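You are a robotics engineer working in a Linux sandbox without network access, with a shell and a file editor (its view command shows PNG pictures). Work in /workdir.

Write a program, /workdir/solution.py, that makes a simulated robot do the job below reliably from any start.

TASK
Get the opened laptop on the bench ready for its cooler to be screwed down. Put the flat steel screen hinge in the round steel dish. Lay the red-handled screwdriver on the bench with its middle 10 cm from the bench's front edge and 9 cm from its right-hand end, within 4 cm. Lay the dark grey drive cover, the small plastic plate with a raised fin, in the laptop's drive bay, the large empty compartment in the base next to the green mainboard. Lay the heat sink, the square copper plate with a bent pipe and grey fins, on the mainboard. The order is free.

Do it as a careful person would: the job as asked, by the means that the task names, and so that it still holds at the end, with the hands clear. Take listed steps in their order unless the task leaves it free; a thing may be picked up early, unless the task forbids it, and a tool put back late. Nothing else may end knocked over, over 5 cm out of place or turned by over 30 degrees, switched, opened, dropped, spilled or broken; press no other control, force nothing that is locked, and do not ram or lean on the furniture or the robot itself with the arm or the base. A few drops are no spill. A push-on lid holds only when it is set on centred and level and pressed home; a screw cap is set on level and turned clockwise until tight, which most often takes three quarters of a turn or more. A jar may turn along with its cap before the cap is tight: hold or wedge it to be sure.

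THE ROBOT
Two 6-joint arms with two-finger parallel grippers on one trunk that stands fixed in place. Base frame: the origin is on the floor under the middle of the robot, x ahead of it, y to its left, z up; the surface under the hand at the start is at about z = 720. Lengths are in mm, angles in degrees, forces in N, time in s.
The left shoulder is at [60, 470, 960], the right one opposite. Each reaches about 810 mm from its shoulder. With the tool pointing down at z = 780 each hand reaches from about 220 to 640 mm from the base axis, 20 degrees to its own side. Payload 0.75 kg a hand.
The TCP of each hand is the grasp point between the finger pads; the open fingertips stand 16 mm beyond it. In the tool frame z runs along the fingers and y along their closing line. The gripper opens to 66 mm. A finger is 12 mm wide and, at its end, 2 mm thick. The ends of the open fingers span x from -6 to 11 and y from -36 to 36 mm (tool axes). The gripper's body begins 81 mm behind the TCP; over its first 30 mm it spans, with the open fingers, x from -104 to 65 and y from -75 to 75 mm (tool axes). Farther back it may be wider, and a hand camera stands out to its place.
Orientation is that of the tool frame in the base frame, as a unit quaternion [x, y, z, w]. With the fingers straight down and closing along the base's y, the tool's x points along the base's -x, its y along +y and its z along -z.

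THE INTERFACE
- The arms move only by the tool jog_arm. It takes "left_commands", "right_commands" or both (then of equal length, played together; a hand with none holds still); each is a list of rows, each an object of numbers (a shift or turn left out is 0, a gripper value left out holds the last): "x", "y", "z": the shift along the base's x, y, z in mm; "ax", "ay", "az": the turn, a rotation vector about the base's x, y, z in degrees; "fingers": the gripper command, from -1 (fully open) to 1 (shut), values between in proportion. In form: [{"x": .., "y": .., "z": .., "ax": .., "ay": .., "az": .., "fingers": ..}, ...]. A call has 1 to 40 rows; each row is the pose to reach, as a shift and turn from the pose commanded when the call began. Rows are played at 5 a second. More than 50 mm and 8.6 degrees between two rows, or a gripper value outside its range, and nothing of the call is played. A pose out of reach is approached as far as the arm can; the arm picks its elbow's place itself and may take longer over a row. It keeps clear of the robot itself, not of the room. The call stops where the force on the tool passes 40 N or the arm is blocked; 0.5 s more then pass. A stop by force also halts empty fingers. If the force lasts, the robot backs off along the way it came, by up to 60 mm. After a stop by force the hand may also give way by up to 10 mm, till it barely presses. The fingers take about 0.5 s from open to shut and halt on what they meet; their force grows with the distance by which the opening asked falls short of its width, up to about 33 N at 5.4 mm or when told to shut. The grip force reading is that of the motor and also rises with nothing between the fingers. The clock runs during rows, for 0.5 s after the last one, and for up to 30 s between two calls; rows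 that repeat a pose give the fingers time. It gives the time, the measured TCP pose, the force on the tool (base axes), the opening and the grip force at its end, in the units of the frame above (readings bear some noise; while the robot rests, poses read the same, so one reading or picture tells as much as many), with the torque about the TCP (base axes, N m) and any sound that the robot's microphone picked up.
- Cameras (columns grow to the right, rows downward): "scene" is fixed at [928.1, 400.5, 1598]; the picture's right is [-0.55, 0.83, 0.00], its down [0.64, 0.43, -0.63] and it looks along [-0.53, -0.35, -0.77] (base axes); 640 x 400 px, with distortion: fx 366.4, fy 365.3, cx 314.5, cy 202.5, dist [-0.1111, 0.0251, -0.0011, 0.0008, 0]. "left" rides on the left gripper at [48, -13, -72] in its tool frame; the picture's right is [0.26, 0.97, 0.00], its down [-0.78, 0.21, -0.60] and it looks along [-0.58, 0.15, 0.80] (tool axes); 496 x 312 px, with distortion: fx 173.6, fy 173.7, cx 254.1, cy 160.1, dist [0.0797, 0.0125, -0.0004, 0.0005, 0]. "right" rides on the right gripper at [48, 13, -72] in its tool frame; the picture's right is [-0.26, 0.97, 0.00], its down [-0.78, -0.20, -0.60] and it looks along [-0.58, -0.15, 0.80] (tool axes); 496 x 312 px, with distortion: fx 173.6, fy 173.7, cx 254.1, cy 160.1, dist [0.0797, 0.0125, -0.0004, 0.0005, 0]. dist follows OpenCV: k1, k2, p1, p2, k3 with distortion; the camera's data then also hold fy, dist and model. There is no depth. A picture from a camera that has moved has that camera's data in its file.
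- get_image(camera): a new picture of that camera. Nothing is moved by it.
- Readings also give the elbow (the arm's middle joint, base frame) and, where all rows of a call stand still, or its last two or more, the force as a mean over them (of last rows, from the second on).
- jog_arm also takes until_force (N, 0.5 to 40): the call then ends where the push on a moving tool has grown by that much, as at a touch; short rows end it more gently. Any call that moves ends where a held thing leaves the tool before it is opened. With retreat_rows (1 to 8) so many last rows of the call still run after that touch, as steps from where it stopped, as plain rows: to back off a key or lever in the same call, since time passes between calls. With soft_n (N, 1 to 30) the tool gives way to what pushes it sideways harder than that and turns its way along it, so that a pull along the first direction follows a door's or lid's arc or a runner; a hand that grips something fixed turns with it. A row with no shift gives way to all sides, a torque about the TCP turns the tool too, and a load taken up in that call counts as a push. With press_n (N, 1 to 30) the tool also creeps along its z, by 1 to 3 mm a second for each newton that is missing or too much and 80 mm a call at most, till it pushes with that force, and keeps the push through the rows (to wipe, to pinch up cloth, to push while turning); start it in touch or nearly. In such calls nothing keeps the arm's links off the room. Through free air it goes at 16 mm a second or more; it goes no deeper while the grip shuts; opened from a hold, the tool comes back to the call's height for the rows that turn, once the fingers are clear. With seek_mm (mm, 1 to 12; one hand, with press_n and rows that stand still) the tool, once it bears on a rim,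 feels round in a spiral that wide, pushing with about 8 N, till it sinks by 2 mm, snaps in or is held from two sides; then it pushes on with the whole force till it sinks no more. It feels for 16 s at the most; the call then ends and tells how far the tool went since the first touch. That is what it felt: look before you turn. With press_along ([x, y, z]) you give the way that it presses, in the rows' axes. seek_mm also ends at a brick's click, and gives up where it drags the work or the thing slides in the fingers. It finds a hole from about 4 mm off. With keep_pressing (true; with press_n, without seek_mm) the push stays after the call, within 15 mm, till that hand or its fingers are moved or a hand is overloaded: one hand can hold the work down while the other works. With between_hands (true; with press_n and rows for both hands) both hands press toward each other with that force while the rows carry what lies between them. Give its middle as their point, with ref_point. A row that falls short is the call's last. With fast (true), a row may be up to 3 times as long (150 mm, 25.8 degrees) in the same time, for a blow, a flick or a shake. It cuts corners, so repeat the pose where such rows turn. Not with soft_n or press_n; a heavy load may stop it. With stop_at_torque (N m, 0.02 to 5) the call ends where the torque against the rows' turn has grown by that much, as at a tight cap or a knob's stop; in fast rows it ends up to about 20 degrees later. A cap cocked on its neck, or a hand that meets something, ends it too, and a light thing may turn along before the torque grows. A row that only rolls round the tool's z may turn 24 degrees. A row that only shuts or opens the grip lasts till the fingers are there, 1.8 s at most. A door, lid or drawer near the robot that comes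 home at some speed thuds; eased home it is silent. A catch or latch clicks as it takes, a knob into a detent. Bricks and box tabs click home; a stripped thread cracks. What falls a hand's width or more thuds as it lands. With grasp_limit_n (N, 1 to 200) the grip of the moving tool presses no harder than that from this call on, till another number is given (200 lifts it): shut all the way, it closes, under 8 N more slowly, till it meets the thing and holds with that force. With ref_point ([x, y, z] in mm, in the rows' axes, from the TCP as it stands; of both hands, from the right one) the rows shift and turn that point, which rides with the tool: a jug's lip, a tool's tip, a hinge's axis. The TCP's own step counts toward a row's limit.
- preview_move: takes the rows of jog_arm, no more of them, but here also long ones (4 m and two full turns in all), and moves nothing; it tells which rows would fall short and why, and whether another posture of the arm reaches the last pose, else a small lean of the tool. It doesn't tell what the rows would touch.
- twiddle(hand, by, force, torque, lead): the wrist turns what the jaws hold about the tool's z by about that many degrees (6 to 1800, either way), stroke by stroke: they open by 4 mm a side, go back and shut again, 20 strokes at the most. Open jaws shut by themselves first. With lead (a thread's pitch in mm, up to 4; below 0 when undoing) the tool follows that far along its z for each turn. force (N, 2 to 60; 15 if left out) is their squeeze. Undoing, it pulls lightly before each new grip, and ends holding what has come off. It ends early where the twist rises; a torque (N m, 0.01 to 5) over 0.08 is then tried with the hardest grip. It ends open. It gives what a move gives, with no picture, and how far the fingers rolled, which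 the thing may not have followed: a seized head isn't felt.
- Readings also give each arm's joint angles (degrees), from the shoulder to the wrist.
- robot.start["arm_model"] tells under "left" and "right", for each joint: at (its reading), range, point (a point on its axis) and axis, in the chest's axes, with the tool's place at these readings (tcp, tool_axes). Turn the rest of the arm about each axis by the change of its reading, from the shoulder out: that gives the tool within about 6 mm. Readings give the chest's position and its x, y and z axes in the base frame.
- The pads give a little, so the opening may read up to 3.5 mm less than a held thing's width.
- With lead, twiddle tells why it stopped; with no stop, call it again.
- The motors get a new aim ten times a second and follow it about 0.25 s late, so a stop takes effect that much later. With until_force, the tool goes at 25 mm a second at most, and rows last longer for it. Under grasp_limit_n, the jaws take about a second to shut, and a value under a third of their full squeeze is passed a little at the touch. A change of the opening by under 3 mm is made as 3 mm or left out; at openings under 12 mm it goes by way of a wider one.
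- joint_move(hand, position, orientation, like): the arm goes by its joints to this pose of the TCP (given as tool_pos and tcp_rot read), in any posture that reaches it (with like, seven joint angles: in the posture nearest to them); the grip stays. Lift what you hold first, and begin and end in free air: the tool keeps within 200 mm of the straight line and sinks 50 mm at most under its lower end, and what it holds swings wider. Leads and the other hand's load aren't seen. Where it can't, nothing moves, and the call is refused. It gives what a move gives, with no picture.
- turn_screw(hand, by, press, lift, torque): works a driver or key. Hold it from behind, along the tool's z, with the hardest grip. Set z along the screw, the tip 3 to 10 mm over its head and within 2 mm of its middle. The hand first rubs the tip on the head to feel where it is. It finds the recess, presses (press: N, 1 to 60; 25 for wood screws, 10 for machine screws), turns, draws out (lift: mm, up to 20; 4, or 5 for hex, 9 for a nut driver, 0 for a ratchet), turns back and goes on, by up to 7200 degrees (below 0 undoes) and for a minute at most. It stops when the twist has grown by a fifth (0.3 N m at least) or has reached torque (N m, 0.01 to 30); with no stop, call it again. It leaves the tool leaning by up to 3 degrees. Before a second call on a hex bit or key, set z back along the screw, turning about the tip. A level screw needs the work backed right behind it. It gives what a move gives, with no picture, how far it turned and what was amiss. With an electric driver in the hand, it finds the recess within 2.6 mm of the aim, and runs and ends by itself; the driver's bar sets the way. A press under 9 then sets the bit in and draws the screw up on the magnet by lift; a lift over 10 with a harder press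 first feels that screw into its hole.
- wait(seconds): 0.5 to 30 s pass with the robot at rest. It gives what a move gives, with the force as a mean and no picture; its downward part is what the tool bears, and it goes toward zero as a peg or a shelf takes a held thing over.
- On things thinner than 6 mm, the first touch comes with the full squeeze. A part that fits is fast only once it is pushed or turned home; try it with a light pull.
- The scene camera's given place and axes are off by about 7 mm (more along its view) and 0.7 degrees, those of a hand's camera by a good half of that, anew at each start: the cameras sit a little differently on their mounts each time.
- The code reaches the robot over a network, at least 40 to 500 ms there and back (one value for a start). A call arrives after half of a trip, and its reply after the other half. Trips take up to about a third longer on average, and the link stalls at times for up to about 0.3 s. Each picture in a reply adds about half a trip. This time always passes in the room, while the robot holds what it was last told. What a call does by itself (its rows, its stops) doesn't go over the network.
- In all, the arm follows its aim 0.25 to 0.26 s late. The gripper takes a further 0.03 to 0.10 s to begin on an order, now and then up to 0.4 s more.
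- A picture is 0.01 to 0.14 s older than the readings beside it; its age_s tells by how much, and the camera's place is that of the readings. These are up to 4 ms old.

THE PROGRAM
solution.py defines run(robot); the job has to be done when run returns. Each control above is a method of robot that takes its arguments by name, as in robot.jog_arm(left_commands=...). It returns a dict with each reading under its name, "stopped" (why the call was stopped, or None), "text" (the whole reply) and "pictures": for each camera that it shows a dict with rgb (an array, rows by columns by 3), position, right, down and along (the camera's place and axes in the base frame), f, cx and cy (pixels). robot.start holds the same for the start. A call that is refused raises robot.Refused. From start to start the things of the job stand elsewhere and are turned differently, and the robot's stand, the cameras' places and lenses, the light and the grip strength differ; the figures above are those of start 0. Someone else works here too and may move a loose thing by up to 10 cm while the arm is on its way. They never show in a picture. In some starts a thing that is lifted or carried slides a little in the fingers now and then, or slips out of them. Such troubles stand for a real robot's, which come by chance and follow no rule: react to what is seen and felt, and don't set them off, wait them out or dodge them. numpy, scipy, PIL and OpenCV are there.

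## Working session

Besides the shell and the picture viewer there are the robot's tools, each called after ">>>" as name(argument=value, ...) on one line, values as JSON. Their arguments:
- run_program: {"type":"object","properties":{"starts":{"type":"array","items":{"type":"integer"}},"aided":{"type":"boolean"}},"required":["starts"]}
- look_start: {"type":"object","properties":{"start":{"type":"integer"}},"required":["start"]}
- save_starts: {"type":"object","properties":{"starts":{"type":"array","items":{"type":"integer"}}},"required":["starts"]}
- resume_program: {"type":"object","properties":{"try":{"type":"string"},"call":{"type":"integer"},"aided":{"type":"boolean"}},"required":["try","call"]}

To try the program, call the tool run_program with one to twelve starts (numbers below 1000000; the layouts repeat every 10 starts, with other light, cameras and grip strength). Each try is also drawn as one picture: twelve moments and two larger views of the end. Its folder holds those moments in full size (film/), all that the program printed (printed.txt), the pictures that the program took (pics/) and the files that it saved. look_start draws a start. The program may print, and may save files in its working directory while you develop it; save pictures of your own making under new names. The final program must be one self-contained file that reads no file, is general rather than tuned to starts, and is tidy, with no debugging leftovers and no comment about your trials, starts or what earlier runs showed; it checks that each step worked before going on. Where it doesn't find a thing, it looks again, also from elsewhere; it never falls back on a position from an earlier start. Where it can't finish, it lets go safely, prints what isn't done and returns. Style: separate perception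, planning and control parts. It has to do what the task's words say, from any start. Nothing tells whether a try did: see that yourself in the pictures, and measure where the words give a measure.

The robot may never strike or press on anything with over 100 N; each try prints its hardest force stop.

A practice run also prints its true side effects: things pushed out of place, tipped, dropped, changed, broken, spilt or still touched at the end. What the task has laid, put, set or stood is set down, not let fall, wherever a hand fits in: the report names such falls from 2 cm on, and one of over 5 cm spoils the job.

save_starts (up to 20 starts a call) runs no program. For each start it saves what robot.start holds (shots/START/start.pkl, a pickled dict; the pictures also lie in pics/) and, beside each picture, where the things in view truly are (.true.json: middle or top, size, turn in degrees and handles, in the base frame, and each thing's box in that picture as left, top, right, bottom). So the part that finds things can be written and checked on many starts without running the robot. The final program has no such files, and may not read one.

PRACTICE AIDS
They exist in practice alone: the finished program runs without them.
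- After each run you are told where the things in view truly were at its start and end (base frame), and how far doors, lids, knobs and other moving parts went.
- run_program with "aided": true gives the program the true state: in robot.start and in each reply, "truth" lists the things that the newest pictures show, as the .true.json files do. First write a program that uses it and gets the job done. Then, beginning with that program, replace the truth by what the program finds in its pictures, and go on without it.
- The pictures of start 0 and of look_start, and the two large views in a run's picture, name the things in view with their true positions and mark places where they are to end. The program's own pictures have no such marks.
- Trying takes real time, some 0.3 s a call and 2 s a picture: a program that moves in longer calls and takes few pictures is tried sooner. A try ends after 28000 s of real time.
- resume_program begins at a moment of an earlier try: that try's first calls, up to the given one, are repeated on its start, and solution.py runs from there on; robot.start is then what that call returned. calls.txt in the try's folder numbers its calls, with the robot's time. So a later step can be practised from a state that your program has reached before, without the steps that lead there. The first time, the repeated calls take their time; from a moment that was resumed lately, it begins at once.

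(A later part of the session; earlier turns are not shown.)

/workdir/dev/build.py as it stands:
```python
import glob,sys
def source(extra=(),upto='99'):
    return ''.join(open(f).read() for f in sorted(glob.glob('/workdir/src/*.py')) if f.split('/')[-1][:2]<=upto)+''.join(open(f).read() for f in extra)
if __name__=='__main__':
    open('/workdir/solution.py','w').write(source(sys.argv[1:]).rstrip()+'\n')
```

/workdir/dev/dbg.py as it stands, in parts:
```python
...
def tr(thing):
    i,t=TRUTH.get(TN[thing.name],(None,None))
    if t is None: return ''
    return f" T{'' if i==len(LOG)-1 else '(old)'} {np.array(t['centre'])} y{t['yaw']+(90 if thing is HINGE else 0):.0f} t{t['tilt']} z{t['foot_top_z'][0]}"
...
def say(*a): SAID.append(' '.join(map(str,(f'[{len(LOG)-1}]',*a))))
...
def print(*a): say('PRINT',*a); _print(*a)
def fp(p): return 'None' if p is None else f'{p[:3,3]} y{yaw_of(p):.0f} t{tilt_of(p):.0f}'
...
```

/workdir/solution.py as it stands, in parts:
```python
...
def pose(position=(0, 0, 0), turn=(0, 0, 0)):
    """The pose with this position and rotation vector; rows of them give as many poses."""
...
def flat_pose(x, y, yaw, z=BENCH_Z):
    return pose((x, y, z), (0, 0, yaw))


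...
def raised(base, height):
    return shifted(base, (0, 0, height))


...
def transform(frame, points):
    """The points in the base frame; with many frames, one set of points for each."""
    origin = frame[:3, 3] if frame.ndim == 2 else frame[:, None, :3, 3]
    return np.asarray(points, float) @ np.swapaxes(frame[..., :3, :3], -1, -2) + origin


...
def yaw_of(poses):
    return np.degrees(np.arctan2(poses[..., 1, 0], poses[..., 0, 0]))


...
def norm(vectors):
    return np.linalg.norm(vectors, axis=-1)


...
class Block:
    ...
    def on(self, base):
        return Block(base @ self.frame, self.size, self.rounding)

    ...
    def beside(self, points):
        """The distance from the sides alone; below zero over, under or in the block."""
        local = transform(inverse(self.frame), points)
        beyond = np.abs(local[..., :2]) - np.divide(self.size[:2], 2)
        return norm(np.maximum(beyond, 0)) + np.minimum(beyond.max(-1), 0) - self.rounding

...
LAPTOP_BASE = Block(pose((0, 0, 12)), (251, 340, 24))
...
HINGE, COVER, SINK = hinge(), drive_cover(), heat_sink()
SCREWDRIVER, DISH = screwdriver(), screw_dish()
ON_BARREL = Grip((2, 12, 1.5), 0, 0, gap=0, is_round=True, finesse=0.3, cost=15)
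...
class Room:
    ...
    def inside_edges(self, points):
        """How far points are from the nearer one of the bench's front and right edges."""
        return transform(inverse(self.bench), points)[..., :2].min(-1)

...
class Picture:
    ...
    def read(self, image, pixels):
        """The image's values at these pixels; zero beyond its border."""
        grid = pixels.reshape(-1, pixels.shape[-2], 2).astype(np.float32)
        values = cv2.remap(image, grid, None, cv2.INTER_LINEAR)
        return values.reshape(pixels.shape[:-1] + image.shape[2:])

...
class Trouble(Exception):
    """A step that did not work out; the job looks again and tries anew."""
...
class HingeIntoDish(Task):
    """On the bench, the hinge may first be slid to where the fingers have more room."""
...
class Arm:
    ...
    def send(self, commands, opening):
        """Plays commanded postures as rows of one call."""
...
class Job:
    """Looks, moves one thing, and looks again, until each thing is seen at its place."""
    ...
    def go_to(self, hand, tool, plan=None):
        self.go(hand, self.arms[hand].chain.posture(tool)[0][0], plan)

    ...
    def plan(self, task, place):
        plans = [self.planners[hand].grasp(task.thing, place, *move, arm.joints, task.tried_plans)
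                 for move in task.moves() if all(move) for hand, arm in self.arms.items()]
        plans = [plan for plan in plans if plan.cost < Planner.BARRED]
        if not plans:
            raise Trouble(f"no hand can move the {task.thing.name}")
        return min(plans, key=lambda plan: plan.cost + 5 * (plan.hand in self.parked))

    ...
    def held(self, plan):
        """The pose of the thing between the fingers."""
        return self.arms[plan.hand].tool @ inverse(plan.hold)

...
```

```bash
cd /workdir; wc -l src/*; cat src/70_job.py
```

```text
    28 src/00_head.py
   233 src/10_geometry.py
    43 src/20_shapes.py
   178 src/21_things.py
    66 src/22_room.py
   128 src/30_picture.py
   113 src/31_board.py
   256 src/32_outline.py
    70 src/33_calib.py
    33 src/34_bench.py
   196 src/35_eyes.py
   178 src/50_plan.py
   161 src/51_tasks.py
   157 src/60_arm.py
   388 src/70_job.py
  2228 total
# ======================================================================================
# The job
# ======================================================================================

class Job:
    """Looks, moves one thing, and looks again, until each thing is seen at its place."""

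    ATTEMPTS, ROUNDS = 6, 4
    # Views: the point in the laptop's frame, the camera's distance, the tool's yaw and its lean.
    BOARD_VIEWS = (((-30, -60), 250, 0, 0), ((-20, -50), 200, -50, 0), ((-30, -80), 180, 50, 20),
                   ((-10, -20), 220, 20, -10), ((-50, -90), 160, -20, 10), ((0, -40), 190, -85, 10),
                   ((-40, -70), 200, 85, 10), ((-10, -60), 170, 0, 35), ((-30, -60), 230, -35, 20))
    CORNER_VIEWS = (((-150, -450), 260, -50, -10), ((-130, -470), 230, 50, -10),
                    ((-170, -400), 280, 0, -10), ((-40, -520), 330, 20, -10),
                    ((-170, -380), 260, -90, -10), ((0, -420), 250, 90, -10))
    # The yaws and leans from which a thing is examined, and the points of a search for a lost one.
    DIRECTIONS = ((0, -10), (-60, 20), (60, 20))
    SWEEP = ((-75, -110), (-20, 90), (-70, -290), (110, -290), (-70, -430), (110, -430),
             (-70, 290), (110, 290), (-70, 440), (110, 440))

    def __init__(self, robot):
        self.link = Link(robot)
        start = robot.start
        chains = {hand: Chain(start["arm_model"][hand], start["chest position"]) for hand in HANDS}
        self.eyes = Eyes(self.link, chains)
        self.room = self.eyes.room
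        self.arms = {hand: Arm(self.link, hand, self.eyes.calibration) for hand in HANDS}
        self.planners = {hand: Planner(hand, chains[hand], self.room, self.eyes.field_of_view(hand))
                         for hand in HANDS}
        self.tasks = [ScrewdriverToCorner(self.room, DishAside(self.room)), DishAtHome(self.room),
                      HingeIntoDish(self.room, DishOffHinge(self.room)), SinkOntoBoard(self.room),
                      CoverIntoBay(self.room)]
        self.undone = list(self.tasks)
        self.parked, self.moves = set(), 0

    # ---- getting about

    def park(self, *hands):
        for hand in hands:
            if hand not in self.parked:
                self.drive(hand, self.arms[hand].rest)
                self.parked.add(hand)

    def drive(self, hand, joints, plan=None):
        """Takes a hand to a posture: open, or with the thing that it holds by the plan."""
        arm = self.arms[hand]
        opening = arm.opening if plan else FULL_OPENING
        path = self.planners[hand].route(arm.joints, joints, opening, plan)
        arm.fly(path, None if plan else opening)

    def go(self, hand, joints, plan=None):
        """The same, with the other hand out of its way."""
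        self.park(HANDS[hand == HANDS[0]])
        self.parked.discard(hand)
        self.drive(hand, joints, plan)

    def go_to(self, hand, tool, plan=None):
        self.go(hand, self.arms[hand].chain.posture(tool)[0][0], plan)

    def look(self, hand, points, distance, **options):
        points = np.atleast_2d(points)
        self.go(hand, self.planners[hand].view(self.arms[hand].joints, points, distance, **options))
        return self.eyes.hand_picture(hand)

    def hand_for(self, point):
        """The hand on that side; over the laptop, the one that is already at work."""
        at_work = [hand for hand in HANDS if hand not in self.parked]
        side = transform(inverse(self.room.laptop), point)[1]
        if len(at_work) == 1 and abs(side) < 170:
            return at_work[0]
        return "left" if side > 0 else "right"

    # ---- getting to know the room

    def survey(self):
        """Finds the laptop, calibrates both arms on it, and finds the bench and the things."""
        self.find_laptop()
        self.park(*HANDS)
        # What an arm hides at the start shows once it is parked, and the other way round.
        shots = [self.link.start["pictures"]["scene"], self.eyes.take("scene")]
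        self.eyes.align_scene(shots)
        views, sides = {}, []
        for hand, side in zip(HANDS, transform(self.room.laptop, BESIDE_LAPTOP)):
            views[hand] = self.calibrate(hand)
            sides += [views[hand][-1], self.look(hand, side, 340, yaw=0, lean=0)]
        self.find_bench(views["right"])
        self.find_things([self.eyes.scene_picture(shot) for shot in shots], sides)

    def find_things(self, scenes, sides):
        """Notes where the things beside the laptop seem to lie, and where the dish first stood."""
        overviews = scenes + [self.eyes.place_picture(picture) for picture in sides]
        for thing in (DISH, SINK, COVER, SCREWDRIVER):
            for place in self.eyes.guesses(thing, overviews)[:1]:
                self.room.places[thing] = place
        seen = self.room.dish_home = self.locate(DISH)
        for first in self.eyes.guesses(DISH, scenes, 1.15)[:1]:
            if 25 < apart(first, seen) < 130:
                self.room.dish_home = first

    def find_laptop(self):
        """Looks with each camera, and once more with the arms drawn back."""
        for _ in range(2):
            if any(self.eyes.find_laptop(camera) for camera in ("scene", *HANDS)):
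                return
            for arm in self.arms.values():
                arm.fly(arm.chain.line(arm.joints, arm.rest, 35))
        raise Trouble("the laptop is not found")

    def find_bench(self, earlier):
        pictures = []
        for point, distance, yaw, lean in self.CORNER_VIEWS:
            middle = transform(self.room.laptop, (*point, 0))
            pictures.append(self.look("right", middle, distance, yaw=yaw, lean=lean))
            if len(pictures) >= 3 and self.eyes.find_bench(pictures, earlier):
                return
        raise Trouble("the bench's corner is not found")

    def calibrate(self, hand):
        """Shows a hand's camera the mainboard from many sides, at last from over its own side."""
        self.park(hand)
        pictures, good = [self.eyes.hand_picture(hand)], 0
        for point, distance, yaw, lean in self.BOARD_VIEWS:
            middle = transform(self.room.laptop, (*point, BOARD_Z))
            pictures.append(self.look(hand, middle, distance, yaw=yaw, lean=lean))
            good += self.eyes.calibrate(pictures)
            self.planners[hand].field_of_view = self.eyes.field_of_view(hand)
            if good == 6:
                break
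        if good < 3:
            raise Trouble(f"the {hand} hand's camera does not make out the mainboard")
        aside = transform(self.room.laptop, (-70, 200 if hand == "left" else -310, 0))
        pictures.append(self.look(hand, aside, 290, yaw=0, lean=0))
        self.eyes.calibrate(pictures)
        return pictures

    def check_laptop(self):
        """Looks whether the laptop is still where it was."""
        middle = transform(self.room.laptop, (*self.BOARD_VIEWS[0][0], BOARD_Z))
        self.eyes.follow_laptop(self.look(self.hand_for(middle), middle, 250, yaw=0, lean=0))

    def views_of(self, thing, place, scale, directions):
        """Pictures of a thing's place from those of these yaws and leans that a hand gets to."""
        hand, points, pictures = self.hand_for(place[:3, 3]), transform(place, thing.corners), []
        for yaw, lean in directions:
            with suppress(Trouble):
                pictures.append(self.look(hand, points, scale * thing.viewing, yaw=yaw, lean=lean))
        return pictures

    def look_for(self, thing, place, scale, lean):
        """Looks once for a thing that lies flat near a place."""
        for picture in self.views_of(thing, place, scale, [(None, lean)]):
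            if self.room.is_on_laptop(place):
                self.eyes.follow_laptop(picture)
            return self.eyes.find(thing, picture, place[:3, 3])
        return None

    def examine(self, thing, place, strictness=0.95):
        """Looks from several sides, widely and then closely, for a thing that may lie askew."""
        for scale, reach, ease in ((1.4, 130, 0.15), (1.0, 45, 0)):
            pictures = self.views_of(thing, place, scale, self.DIRECTIONS)
            if not pictures:
                return None
            seen = self.eyes.askew_sighting(thing, pictures, place[:3, 3], reach, scale)
            if seen is None or not seen.counts(strictness - ease):
                return None
            place = self.room.laid(thing, seen.place)
        differences = transform(place, thing.corners) - transform(seen.place, thing.corners)
        self.room.places[thing] = place if norm(differences).max() < 6 else seen.place
        return self.room.places[thing]

    def findings(self, thing, is_in_doubt):
        """Looks for a thing in one way after another, the likeliest first."""
        sweep = [self.room.laid(thing, self.room.laptop @ pose((x, y, 0))) for x, y in self.SWEEP]
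        last = self.room.places.get(thing, sweep[0])
        if is_in_doubt:
            yield self.examine(thing, last)
        yield self.look_for(thing, last, 1.0, 10)
        yield self.look_for(thing, last, 1.1, -10)
        if not is_in_doubt and thing is not DISH:
            yield self.examine(thing, last)
        self.room.places.pop(thing, None)
        self.park(*HANDS)
        for place in self.eyes.guesses(thing, [self.eyes.scene_picture()])[:2]:
            yield self.look_for(thing, place, 1.0, 10)
        for place in sorted(sweep, key=lambda place: apart(place, last)):
            yield self.look_for(thing, place, 1.2, 0)
        if thing is not DISH:
            yield self.examine(thing, last, 0.85)

    def locate(self, thing, is_in_doubt=False):
        for place in self.findings(thing, is_in_doubt):
            if place is not None:
                return place
        raise Trouble(f"the {thing.name} is not found")

    # ---- moving a thing

    def plan(self, task, place):
        plans = [self.planners[hand].grasp(task.thing, place, *move, arm.joints, task.tried_plans)
                 for move in task.moves() if all(move) for hand, arm in self.arms.items()]
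        plans = [plan for plan in plans if plan.cost < Planner.BARRED]
        if not plans:
            raise Trouble(f"no hand can move the {task.thing.name}")
        return min(plans, key=lambda plan: plan.cost + 5 * (plan.hand in self.parked))

    def approach(self, task, place):
        """Brings a hand over the thing, and follows it if it has been moved meanwhile."""
        has_stayed = False
        for _ in range(3):
            plan = self.plan(task, place)
            self.go_to(plan.hand, raised(place @ plan.reach, HOVER))
            seen = self.eyes.find(task.thing, self.eyes.hand_picture(plan.hand), place[:3, 3])
            if seen is not None and is_near(seen, place):
                return plan, seen
            if seen is None and has_stayed:
                return plan, place
            earlier, place = place, self.locate(task.thing)
            has_stayed = is_near(place, earlier)
        raise Trouble(f"the {task.thing.name} does not stay where it was seen")

    def take(self, plan, place, is_wary):
        """Shuts the fingers on the thing; if wary, only after a last look from close by."""
        arm, thing, tool = self.arms[plan.hand], plan.thing, place @ plan.reach
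        # The lower finger of a rolled hand rises as it shuts, so the hand follows it down.
        dip = (plan.opening - plan.grip.width) / 2 * abs(tool[2, 1])
        arm.move(raised(tool, dip + 14), opening=plan.opening)
        if is_wary and self.eyes.is_gone(thing, self.eyes.hand_picture(plan.hand), 6):
            raise Trouble(f"the {thing.name} has been moved")
        arm.lower(raised(tool, dip))
        if arm.miss(tool)[2] > dip + 10:
            raise Trouble(f"the fingers do not get round the {thing.name}")
        if dip > 1.5:
            arm.move(raised(arm.tool, -dip), opening=plan.grip.width + 4)
        arm.set_fingers(0)
        if arm.is_empty or not plan.fits(arm.opening):
            raise Trouble(f"the fingers missed the {thing.name}")
        plan.hold = plan.hold @ inverse(tool) @ arm.tool

    def held(self, plan):
        """The pose of the thing between the fingers."""
        return self.arms[plan.hand].tool @ inverse(plan.hold)

    def check_hold(self, plan):
        if self.arms[plan.hand].is_empty:
            raise Trouble(f"the {plan.thing.name} has slipped")

    def carry(self, plan, goal):
        """Takes the held thing to over its goal."""
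        self.go_to(plan.hand, raised(goal @ plan.hold, HOVER), plan)
        self.check_hold(plan)

    def lay(self, plan, goal):
        arm, tool = self.arms[plan.hand], goal @ plan.hold
        arm.move(raised(tool, 22))
        arm.lower(tool)
        self.check_hold(plan)

    def deliver(self, plan):
        """Lifts the held thing and lays it at its goal, unless the dish there has been moved."""
        arm = self.arms[plan.hand]
        arm.move(raised(arm.tool, HOVER))
        self.check_hold(plan)
        if self.eyes.has_tipped(plan.thing, self.eyes.hand_picture(plan.hand), arm.tool, plan.hold):
            raise Trouble(f"the {plan.thing.name} has tipped between the fingers")
        self.carry(plan, plan.goal)
        if plan.thing in (HINGE, SCREWDRIVER):
            picture = self.eyes.hand_picture(plan.hand).without(plan.thing.bodies(self.held(plan)))
            if self.eyes.is_gone(DISH, picture, 10):
                raise Trouble("the dish has been moved")
        self.lay(plan, plan.goal)

    def drag(self, plan):
        arm, tool = self.arms[plan.hand], plan.goal @ plan.hold
        for _ in range(3):
            arm.move(tool, 8)
            if norm(arm.miss(tool)[:2]) < 2:
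                break

    def put_back(self, plan, place):
        """Sets a thing that hangs in the air down where it came from, or else right below."""
        try:
            self.carry(plan, place)
        except Trouble:
            self.check_hold(plan)
            place = self.room.laid(plan.thing, self.held(plan))
        self.lay(plan, place)

    def let_go(self, plan, place):
        arm = self.arms[plan.hand]
        self.room.set_down(plan.thing, place)
        arm.set_fingers(max(plan.grip.loose, arm.opening + 8))
        arm.move(raised(arm.tool, HOVER))

    def break_off(self, task, plan, start):
        """Ends a move that went wrong, and notes where to look for the thing."""
        arm, place = self.arms[plan.hand], self.held(plan)
        if not arm.is_empty:
            task.tried_plans.append(plan)
            if place[2, 3] > self.room.laid(plan.thing, place)[2, 3] + 18:
                with suppress(Trouble):
                    self.put_back(plan, start)
                place = self.held(plan)
        if arm.is_empty and plan.thing is not DISH:
            # A thing that slips lands a little way back along the hand's path.
            back = start[:3, 3] - place[:3, 3]
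            task.has_fallen, place = True, shifted(place, back * min(1, 45 / (norm(back) + 1)))
        self.let_go(plan, place)

    def slide(self, task, plan, place):
        """Presses the shut fingers on the thing and draws it along, as far as it follows."""
        arm, tool = self.arms[plan.hand], place @ plan.reach
        task.tried_plans.append(plan)
        task.is_in_doubt = True
        try:
            arm.move(raised(tool, 20), opening=0)
            arm.lower(tool)
            arm.move(plan.goal @ plan.hold, 8)
        finally:
            self.let_go(plan, place)

    def take_and_place(self, task, plan, place):
        try:
            self.take(plan, place, is_wary=not (task.tried_plans or task.has_fallen))
        except Trouble:
            task.tried_plans.append(plan)
            self.let_go(plan, place)
            raise
        try:
            (self.drag if plan.thing is DISH else self.deliver)(plan)
        except Trouble:
            self.break_off(task, plan, place)
            raise
        task.has_fallen = False
        self.let_go(plan, self.held(plan))

    def move_thing(self, task, place):
        plan, place = self.approach(task, place)
        self.moves += 1
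        (self.slide if plan.grip is ON_BARREL else self.take_and_place)(task, plan, place)

    # ---- the tasks

    def do(self, task):
        """Works at a task till its thing is seen at its place, laid and not fallen there."""
        for attempts_left in reversed(range(self.ATTEMPTS + 1)):
            try:
                place = self.locate(task.thing, task.is_in_doubt)
                task.is_in_doubt = False
                if task.is_done(place) and not (task.has_fallen and attempts_left):
                    return True
                is_prepared = task.preparation is None or self.do(task.preparation)
                if not is_prepared and DISH not in self.room.places:
                    return False
                if 0 < attempts_left < self.ATTEMPTS:
                    self.check_laptop()
                if attempts_left:
                    self.move_thing(task, place)
            except Trouble as trouble:
                print(f"{task.thing.name}: {trouble}")
                if task.thing not in self.room.places:
                    return False
                task.is_in_doubt = task.thing is not DISH
        return False

    def work(self):
        """Goes through the tasks until a whole round has moved nothing."""
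        if self.room.dish_home is None:
            self.survey()
        for _ in range(self.ROUNDS):
            moves = self.moves
            self.undone = [task for task in self.tasks if not self.do(task)]
            if self.moves == moves:
                break
        self.park(*HANDS)

    def run(self):
        for _ in range(3):
            try:
                self.work()
                break
            except Trouble as trouble:
                print(trouble)
        undone = "; ".join(task.wording for task in self.undone)
        print(f"Not done: {undone}." if undone else "All four things are at their places.")


def run(robot):
    Job(robot).run()
```

```bash
cd /workdir; cat src/6*.py
```

```text
# ======================================================================================
# Control
# ======================================================================================

class Link:
    """The robot's calls, with its newest readings."""

    def __init__(self, robot):
        self.robot, self.start, self.readings = robot, robot.start, robot.start

    def call(self, name, **arguments):
        try:
            reply = getattr(self.robot, name)(**arguments)
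        except self.robot.Refused as refusal:
            raise Trouble(f"{name} was refused: {refusal}") from refusal
        if "left_tool_pos" in reply:
            self.readings = reply
        return reply

    def tool(self, hand):
        frame = pose(self.readings[hand + "_tool_pos"])
        frame[:3, :3] = Rotation.from_quat(self.readings[hand + "_tcp_rot"]).as_matrix()
        return frame

    def joints(self, hand):
        return np.array(self.readings[hand + "_joint angles"])[Chain.MOVING]

    def opening(self, hand):
        return self.readings[hand + "_gripper_width"]


class Arm:
    """Moves one hand to true poses; each joint's command leads by its sag and its play."""

    PLAY = np.array([0.15, 0.45, 0.45, 0.15, 0.24, 0.2])
    PLAY_PER_LEVER = np.array([0, 0.0011, 0, 0, 0, 0])
    SAG_PER_LEVER = 0.0024
    STILL = np.array([0.04, 0.05, 0.06, 0.12, 0.12, 0.3])
    LEAST_REVERSAL = np.array([0, 0.5, 1.5, 0, 0, 0])
    LONG_TRAVEL = 0.8

    def __init__(self, link, hand, calibration):
        self.link, self.hand, self.calibration = link, hand, calibration
        self.chain = calibration.chains[hand]
        self.rest = self.chain.posture(tool_down((240, self.chain.points[0, 1], 1000)))[0][0]
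        self.lead = np.zeros(6)

    @property
    def readings(self):
        return self.link.joints(self.hand)

    @property
    def joints(self):
        return self.readings + self.calibration.offsets(self.hand)

    @property
    def command(self):
        """The commanded posture that keeps the arm where it is."""
        return self.readings + self.lead - self.sag_and_play(self.readings)[0]

    @property
    def tool(self):
        return self.chain.forward(self.joints)

    @property
    def opening(self):
        return self.link.opening(self.hand)

    @property
    def is_empty(self):
        return self.opening < 0.4

    @property
    def push(self):
        return self.link.readings[self.hand + "_contact_force"][2]

    def miss(self, target):
        """Where the fingertips are, from where they would be at this pose."""
        return transform(self.tool, FINGERTIP) - transform(target, FINGERTIP)

    def sag_and_play(self, joints):
        tools, points, axes = self.chain.links(joints)
        hand = tools[0, :3, 3] - 100 * tools[0, :3, 2]
        levers = (np.cross(hand - points[0], (0, 0, -1)) * axes[0]).sum(1)
        return self.SAG_PER_LEVER * levers, self.PLAY + self.PLAY_PER_LEVER * np.abs(levers)

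    def send(self, commands, opening):
        """Plays commanded postures as rows of one call."""
        commands = [self.command, *commands]
        tools = self.chain.forward(commands)
        sizes = np.maximum(norm(np.diff(tools[:, :3, 3], axis=0)) / 48,
                           norm(turn_of(tools[1:] @ inverse(tools[:-1]))) / 8.3)
        legs = zip(commands, commands[1:], sizes.astype(int) + 2)
        targets = self.chain.forward(np.vstack([np.linspace(*leg)[1:] for leg in legs]))
        changes = np.hstack([targets[:, :3, 3] - tools[0, :3, 3],
                             turn_of(targets @ inverse(tools[0]))])
        rows = [dict(zip(("x", "y", "z", "ax", "ay", "az"), change)) for change in changes.tolist()]
        if opening is not None:
            for row in rows:
                row["fingers"] = float(np.clip(1 - 2 * opening / FULL_OPENING, -1, 1))
        reply = self.link.call("jog_arm", **{self.hand + "_commands": rows})
        if reply["stopped"]:
            self.lead = np.zeros(6)
            raise Trouble(f"the {self.hand} hand {reply['stopped']}")

    def follow(self, path, opening=None):
        """Goes through a path of true postures."""
        offsets = self.calibration.offsets(self.hand)
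        for part in np.array_split(path - offsets, (len(path) - 1) // 24 + 1):
            last, lead, travel, commands = self.readings, self.lead, np.zeros(6), []
            for joints in part:
                sag, play = self.sag_and_play(joints)
                steps = np.where(np.abs(joints - last) > self.STILL, joints - last, 0)
                last, travel = last + steps, np.where(steps * travel < 0, 0, travel) + steps
                anew = (steps != 0) & ((steps * lead <= 0) | (np.abs(travel) > self.LONG_TRAVEL))
                lead = np.where(anew, play * np.sign(steps), lead)
                commands.append(last + lead - sag)
            self.send(commands, opening)
            # A joint that came some way has taken up its play; the others show it by their miss.
            lag = last - self.readings
            self.lead = lead + np.where(np.abs(travel) > self.LONG_TRAVEL, 0, lag)

    def fly(self, path, opening=None):
        """Goes a long way through free air, where no joint can lead by more than its play."""
        self.follow(path, opening)
        play = self.sag_and_play(self.readings)[1]
        self.lead = self.lead.clip(-play, play)

    def move(self, target, step=15.0, opening=None):
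        """Goes along a straight line to a pose that is near.

        Shoulder and elbow jump when they turn back, so the wrist does such small steps for them.
        """
        start = self.joints
        end = self.chain.solve(target, start)[0][0]
        free = ((end - start) * self.lead >= 0) | (np.abs(end - start) >= self.LEAST_REVERSAL)
        path = self.chain.line(start, end, step)
        if not free.all():
            ends, misses = self.chain.solve(target, start, free, lever=30)
            path = np.linspace(start, ends[0] if misses[0] < 1.2 else end, len(path) + 1)[1:]
        self.follow(path, opening)

    def lower(self, target):
        """Goes down to a pose in short steps, till it is there or bears on something."""
        bearing = np.clip(self.push, 4, 9) + 5
        for _ in range(16):
            height = self.miss(target)[2]
            if height < 2.3 or self.push > bearing:
                break
            self.move(raised(target, max(height - 5, min(height - 1.5, 3))))

    def set_fingers(self, opening):
        """Opens or shuts the fingers while the joints go slack, so that the hand stops pushing."""
        self.send([self.command - self.lead] * 5, opening)
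        self.lead = np.zeros(6)
```

```bash
cd /workdir/dev; grep -n "ON_BARREL" ../src/*.py; grep -n "def is_astride_wall" -A14 ../src/*.py; grep -n "class HingeIntoDish" -A48 ../src/51_tasks.py; grep -h -E "DROP|slide|ON_BARREL|barrel" ../runs/04[3-6]_start*/dbg.txt | head -50
```

```text
../src/21_things.py:156:ON_BARREL = Grip((2, 12, 1.5), 0, 0, gap=0, is_round=True, finesse=0.3, cost=15)
../src/22_room.py:27:        return transform(self.places[HINGE], ON_BARREL.point)
../src/51_tasks.py:31:        ends = at_height(barrel[:2] + circle(30, 16), BENCH_Z + ON_BARREL.point[2])
../src/51_tasks.py:34:        return [*super().moves(), ((ON_BARREL,), [(goal, 0)])]
../src/70_job.py:339:        (self.slide if plan.grip is ON_BARREL else self.take_and_place)(task, plan, place)
22:class HingeIntoDish(Task):
23-    """On the bench, the hinge may first be slid to where the fingers have more room."""
24-
25-    thing, wording = HINGE, "the hinge is not in the dish"
26-
27-    def moves(self):
28-        barrel = self.room.barrel()
29-        if self.room.heights(barrel) > 0:
30-            return super().moves()
31-        ends = at_height(barrel[:2] + circle(30, 16), BENCH_Z + ON_BARREL.point[2])
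32-        margins = np.minimum(self.room.distances(ends, HINGE).min(0), self.room.inside_edges(ends))
33-        goal = shifted(self.room.places[HINGE], ends[np.argmax(margins)] - barrel)
34-        return [*super().moves(), ((ON_BARREL,), [(goal, 0)])]
35-
36-    def goals(self):
37-        floor = raised(self.room.places[DISH], DISH_FLOOR)
38-        return [(place, 0) for place in floor @ yaw_turns(30)]
39-
40-    def is_done(self, place):
41-        return DISH in self.room.places and apart(place, self.room.places[DISH]) < 45
42-
43-
44-class CoverIntoBay(Task):
45-    thing, wording = COVER, "the drive cover is not in the drive bay"
46-
47-    def goals(self):
48-        # Off the middle, so that the finger outside the fin has room.
49-        return [(self.room.laptop @ flat_pose(*BAY.frame[:2, 3], yaw, BAY_Z) @ pose((4, 6, 0)), 0)
50-                for yaw in (90, -90)]
51-
52-    def is_done(self, place):
53-        plate = transform(place, COVER.parts[0].corners)
54-        return BAY.on(self.room.laptop).beside(plate).max() < 2
55-
56-
57-class SinkOntoBoard(Task):
58-    thing, wording = SINK, "the heat sink is not on the mainboard"
59-
60-    def goals(self):
61-        # The plate goes over the socket and the fins onto the bare strip of board beside it.
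62-        from_plate = pose(-SINK.parts[0].corners.mean(0) * (1, 1, 0))
63-        return [(self.room.laptop @ flat_pose(-18, -112, yaw, BOARD_Z) @ from_plate, abs(yaw - 48))
64-                for yaw in (43, 48, 53)]
65-
66-    def is_done(self, place):
67-        plate, fins = (transform(inverse(self.room.laptop) @ place, part.corners.mean(0))
68-                       for part in SINK.parts[:2])
69-        board = BOARD_OUTLINE.astype(np.float32)
70-        return all(cv2.pointPolygonTest(board, (x, y), True) > 5 for x, y, _ in (plate, fins))
[124] DROP wall -18 near 188
[176] DROP wall -14 near 170
[285] DROP wall -14 near 177
[146] DROP wall -19 near 173
[211] DROP wall -15 near 193
[262] DROP wall 94 near 75
[122] DROP wall -19 near 137
[206] DROP wall -7 near 137
[134] DROP wall 5 near 64
[217] DROP wall 2 near 147
[123] DROP wall -1 near 173
[174] DROP wall 99 near 78
[219] DROP wall 5 near 197
[97] DROP wall -7 near 105
[164] DROP wall 0 near 134
[232] DROP wall -18 near 187
[94] DROP wall -20 near 90
[128] DROP wall 10 near 70
[219] DROP wall 93 near 77
[121] DROP wall -12 near 72
[224] DROP wall -4 near 153
[94] DROP wall -22 near 65
[356] DROP wall -18 near 79
[181] DROP wall 5 near 90
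[262] DROP wall -4 near 133
```

```bash
cd /workdir/dev; cat > x10.py <<'EOF'

# ---- dev only: the hinge is laid right beside the laptop's wall once, and then has to be slid
NDROP=[1]; RNG=np.random.default_rng()
_carry=Job.carry
def carry(self,plan,goal):
    r=self.room
    if plan.thing is not HINGE or not NDROP[0]: return _carry(self,plan,goal)
    NDROP[0]-=1; dish=r.places[DISH][:3,3]; start=(r.laptop@pose((-86,-125,0)))[:3,3]; arm=self.arms[plan.hand]
    for _ in range(6000):
        p=start+RNG.uniform(0,1.0)*(dish-start)+np.r_[RNG.normal(0,15,2),0]
        h=flat_pose(*p[:2],yaw_of(self.held(plan))*0.5+RNG.normal(-10,20)); c=transform(h,HINGE.corners)
        wall=LAPTOP_BASE.on(r.laptop).beside(c).min(); near=norm(c[:,:2]-dish[:2]).min()
        if near>70 and 3<wall<9 and r.inside_edges(h[:3,3])>50: break
    self.go_to(plan.hand,raised(h@plan.hold,45),plan)
    arm.send([arm.command]*4,arm.opening+14); arm.send([arm.command]*3,0)
    FORCE[0]=1
    say('DROP',f'wall {wall:.0f} near {near:.0f}'); raise Trouble('dropped on purpose')
Job.carry=carry
FORCE=[0]
_moves=HingeIntoDish.moves
def moves(self):
    m=_moves(self)
    if FORCE[0] and m[-1][0][0] is ON_BARREL: return m[-1:]
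    return m
HingeIntoDish.moves=moves
_slide=Job.slide
def slide(self,task,plan,place):
    FORCE[0]=0; say('SLIDE',fp(place),'->',fp(plan.goal),tr(HINGE)); print('sliding'); _slide(self,task,plan,place); say('SLID',tr(HINGE))
Job.slide=slide
_init=Job.__init__
def init(self,robot):
    _init(self,robot); self.tasks=self.tasks[:3]
Job.__init__=init
EOF
python3 build.py dbg.py x10.py; python3 -c "import ast;ast.parse(open('/workdir/solution.py').read())"
```

```text
(no output)
```

>>> run_program(starts=[282,283,284,287], aided=true)

```text
start 282: the program ran to its end; ended at 488 s after 224 calls; force stops 0; side effects: none; picture: runs/049_start282/film.png
truly, at the start (base frame, mm): steel screen hinge middle [315.0, -55.0, 739.0], turned -90.0 degrees; screw dish middle [290.0, -262.0, 741.0], turned 14.0 degrees; red screwdriver middle [585.0, -194.0, 729.0], turned -67.0 degrees; repair bench top [588.0, 384.0, 720.0], turned -90.0 degrees; grey drive cover middle [475.0, 379.0, 733.0], turned 175.0 degrees; laptop drive bay top [383.0, 168.0, 723.0], turned -90.0 degrees; copper heat sink middle [319.0, 482.0, 725.0], turned 45.0 degrees; green mainboard middle [374.0, 18.0, 734.0], turned -90.0 degrees; opened laptop middle [401.0, 70.0, 731.0], turned -90.0 degrees; laptop screen lid middle [591.0, 70.0, 835.0], turned to 124.0 degrees (shut 0.0, open 124.0); silver fan rotor middle [482.0, 13.0, 743.0], turned to 0.0 degrees (shut 0.0, open 360.0); silver blower fan middle [488.0, 13.0, 742.0], turned -76.0 degrees; white antenna wire middle [644.0, 254.0, 721.0]
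truly, at the end (base frame, mm): steel screen hinge middle [288.0, -264.0, 737.0], turned -123.0 degrees; screw dish middle [285.0, -261.0, 741.0], turned 1.0 degrees; red screwdriver middle [337.0, -356.0, 728.0], turned -1.0 degrees; repair bench top [588.0, 384.0, 720.0], turned -90.0 degrees; grey drive cover middle [475.0, 379.0, 733.0], turned 175.0 degrees; laptop drive bay top [383.0, 168.0, 723.0], turned -90.0 degrees; copper heat sink middle [319.0, 482.0, 725.0], turned 45.0 degrees; green mainboard middle [374.0, 18.0, 734.0], turned -90.0 degrees; white ribbon cable middle [582.0, -381.0, 721.0], its own corners [[548.0, -367.0, 720.0], [609.0, -405.0, 720.0], [616.0, -395.0, 720.0], [555.0, -357.0, 720.0]], 100% lying open
truly, parts that move: laptop screen lid turns from 0 (shut) to 124 (open) degrees: 124 at the start, 124 to 124 on the way, 124 at the end; silver fan rotor turns from 0 (shut) to 360 (open) degrees: 0 at the start, 0 to 0 on the way, 0 at the end; mainboard start button slides from 0 (shut) to 1 (open) mm: -0 at the start, -0 to -0 on the way, -0 at the end
hinge: dropped on purpose
sliding
All four things are at their places.
calls 225 pics 76 cpu 146

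start 283: the program ran to its end; ended at 782 s after 324 calls; force stops 0; side effects: none; picture: runs/049_start283/film.png
truly, at the start (base frame, mm): steel screen hinge middle [415.0, -55.0, 739.0], turned -90.0 degrees; screw dish middle [464.0, -213.0, 741.0], turned -158.0 degrees; red screwdriver middle [646.0, -194.0, 729.0], turned -173.0 degrees; repair bench top [688.0, 383.0, 720.0], turned -90.0 degrees; grey drive cover middle [609.0, 319.0, 733.0], turned 52.0 degrees; laptop drive bay top [483.0, 168.0, 723.0], turned -90.0 degrees; copper heat sink middle [438.0, 363.0, 725.0], turned -87.0 degrees; green mainboard middle [474.0, 18.0, 734.0], turned -90.0 degrees; opened laptop middle [501.0, 70.0, 731.0], turned -90.0 degrees; silver fan rotor middle [582.0, 13.0, 743.0], turned to 0.0 degrees (shut 0.0, open 360.0); laptop screen lid middle [691.0, 69.0, 835.0], turned to 124.0 degrees (shut 0.0, open 124.0); silver blower fan middle [588.0, 13.0, 742.0], turned -76.0 degrees
truly, at the end (base frame, mm): steel screen hinge middle [466.0, -227.0, 737.0], turned -90.0 degrees; screw dish middle [459.0, -218.0, 741.0], turned -173.0 degrees; red screwdriver middle [427.0, -341.0, 728.0], turned -29.0 degrees; repair bench top [688.0, 383.0, 720.0], turned -90.0 degrees; grey drive cover middle [609.0, 319.0, 733.0], turned 52.0 degrees; laptop drive bay top [483.0, 168.0, 723.0], turned -90.0 degrees; copper heat sink middle [438.0, 363.0, 725.0], turned -87.0 degrees; green mainboard middle [474.0, 18.0, 734.0], turned -90.0 degrees
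truly, parts that move: silver fan rotor turns from 0 (shut) to 360 (open) degrees: 0 at the start, 0 to 0 on the way, 0 at the end; laptop screen lid turns from 0 (shut) to 124 (open) degrees: 124 at the start, 124 to 124 on the way, 124 at the end; mainboard start button slides from 0 (shut) to 1 (open) mm: -0 at the start, -0 to -0 on the way, -0 at the end
screwdriver: the screwdriver has tipped between the fingers
hinge: dropped on purpose
sliding
sliding
sliding
All four things are at their places.
calls 325 pics 102 cpu 238

start 284: the program ran to its end; ended at 590 s after 255 calls; force stops 0; side effects: none; picture: runs/049_start284/film.png
truly, at the start (base frame, mm): steel screen hinge middle [365.0, -55.0, 739.0], turned -90.0 degrees; screw dish middle [381.0, -199.0, 741.0], turned -94.0 degrees; red screwdriver middle [577.0, -259.0, 729.0], turned 95.0 degrees; repair bench top [638.0, 384.0, 720.0], turned -90.0 degrees; grey drive cover middle [559.0, 309.0, 733.0], turned -88.0 degrees; laptop drive bay top [433.0, 168.0, 723.0], turned -90.0 degrees; copper heat sink middle [383.0, 446.0, 725.0], turned 2.0 degrees; green mainboard middle [424.0, 18.0, 734.0], turned -90.0 degrees; opened laptop middle [451.0, 70.0, 731.0], turned -90.0 degrees; silver fan rotor middle [532.0, 13.0, 743.0], turned to 0.0 degrees (shut 0.0, open 360.0); silver blower fan middle [538.0, 13.0, 742.0], turned -76.0 degrees; laptop screen lid middle [641.0, 70.0, 835.0], turned to 124.0 degrees (shut 0.0, open 124.0); white antenna wire middle [694.0, 254.0, 721.0]
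truly, at the end (base frame, mm): steel screen hinge middle [398.0, -210.0, 737.0], turned -91.0 degrees; screw dish middle [383.0, -204.0, 741.0], turned -94.0 degrees; red screwdriver middle [377.0, -346.0, 728.0], turned 147.0 degrees; repair bench top [638.0, 384.0, 720.0], turned -90.0 degrees; grey drive cover middle [559.0, 309.0, 733.0], turned -88.0 degrees; laptop drive bay top [433.0, 168.0, 723.0], turned -90.0 degrees; copper heat sink middle [383.0, 446.0, 725.0], turned 2.0 degrees; green mainboard middle [424.0, 18.0, 734.0], turned -90.0 degrees
truly, parts that move: silver fan rotor turns from 0 (shut) to 360 (open) degrees: 0 at the start, 0 to 0 on the way, 0 at the end; laptop screen lid turns from 0 (shut) to 124 (open) degrees: 124 at the start, 124 to 124 on the way, 124 at the end; mainboard start button slides from 0 (shut) to 1 (open) mm: -0 at the start, -0 to -0 on the way, -0 at the end
hinge: dropped on purpose
sliding
sliding
All four things are at their places.
calls 256 pics 85 cpu 191

start 287: the program ran to its end; ended at 599 s after 285 calls; force stops 0; side effects: none; picture: runs/049_start287/film.png
truly, at the start (base frame, mm): steel screen hinge middle [415.0, -55.0, 739.0], turned -90.0 degrees; screw dish middle [451.0, -325.0, 741.0], turned 168.0 degrees; red screwdriver middle [620.0, -251.0, 729.0], turned 64.0 degrees; repair bench top [688.0, 383.0, 720.0], turned -90.0 degrees; grey drive cover middle [617.0, 388.0, 733.0], turned -137.0 degrees; laptop drive bay top [483.0, 168.0, 723.0], turned -90.0 degrees; copper heat sink middle [400.0, 407.0, 725.0], turned -62.0 degrees; green mainboard middle [474.0, 18.0, 734.0], turned -90.0 degrees; opened laptop middle [501.0, 70.0, 731.0], turned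 -90.0 degrees; silver fan rotor middle [582.0, 13.0, 743.0], turned to 0.0 degrees (shut 0.0, open 360.0); silver blower fan middle [588.0, 13.0, 742.0], turned -76.0 degrees; laptop screen lid middle [691.0, 69.0, 835.0], turned to 124.0 degrees (shut 0.0, open 124.0)
truly, at the end (base frame, mm): steel screen hinge middle [446.0, -302.0, 737.0], turned -96.0 degrees; screw dish middle [448.0, -295.0, 741.0], turned 157.0 degrees; red screwdriver middle [419.0, -365.0, 728.0], turned 164.0 degrees; repair bench top [688.0, 383.0, 720.0], turned -90.0 degrees; grey drive cover middle [617.0, 388.0, 733.0], turned -137.0 degrees; laptop drive bay top [483.0, 168.0, 723.0], turned -90.0 degrees; copper heat sink middle [400.0, 407.0, 725.0], turned -62.0 degrees; green mainboard middle [474.0, 17.0, 734.0], turned -90.0 degrees
truly, parts that move: silver fan rotor turns from 0 (shut) to 360 (open) degrees: 0 at the start, 0 to 0 on the way, 0 at the end; laptop screen lid turns from 0 (shut) to 124 (open) degrees: 124 at the start, 124 to 124 on the way, 124 at the end; mainboard start button slides from 0 (shut) to 1 (open) mm: -0 at the start, -0 to -0 on the way, -0 at the end
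hinge: dropped on purpose
sliding
hinge: the right hand stopped in row 5 (right hand): the held thing left the tool; the commanded pose is now the measured one
All four things are at their places.
calls 286 pics 89 cpu 185
```

```bash
cd /workdir/dev; python3 build.py; cmp ../solution.py final_v33.py && echo same; grep -n -i -E "truth|pickle|open\(|debug|TODO|start [0-9]|trial" ../solution.py
```

```text
same
```

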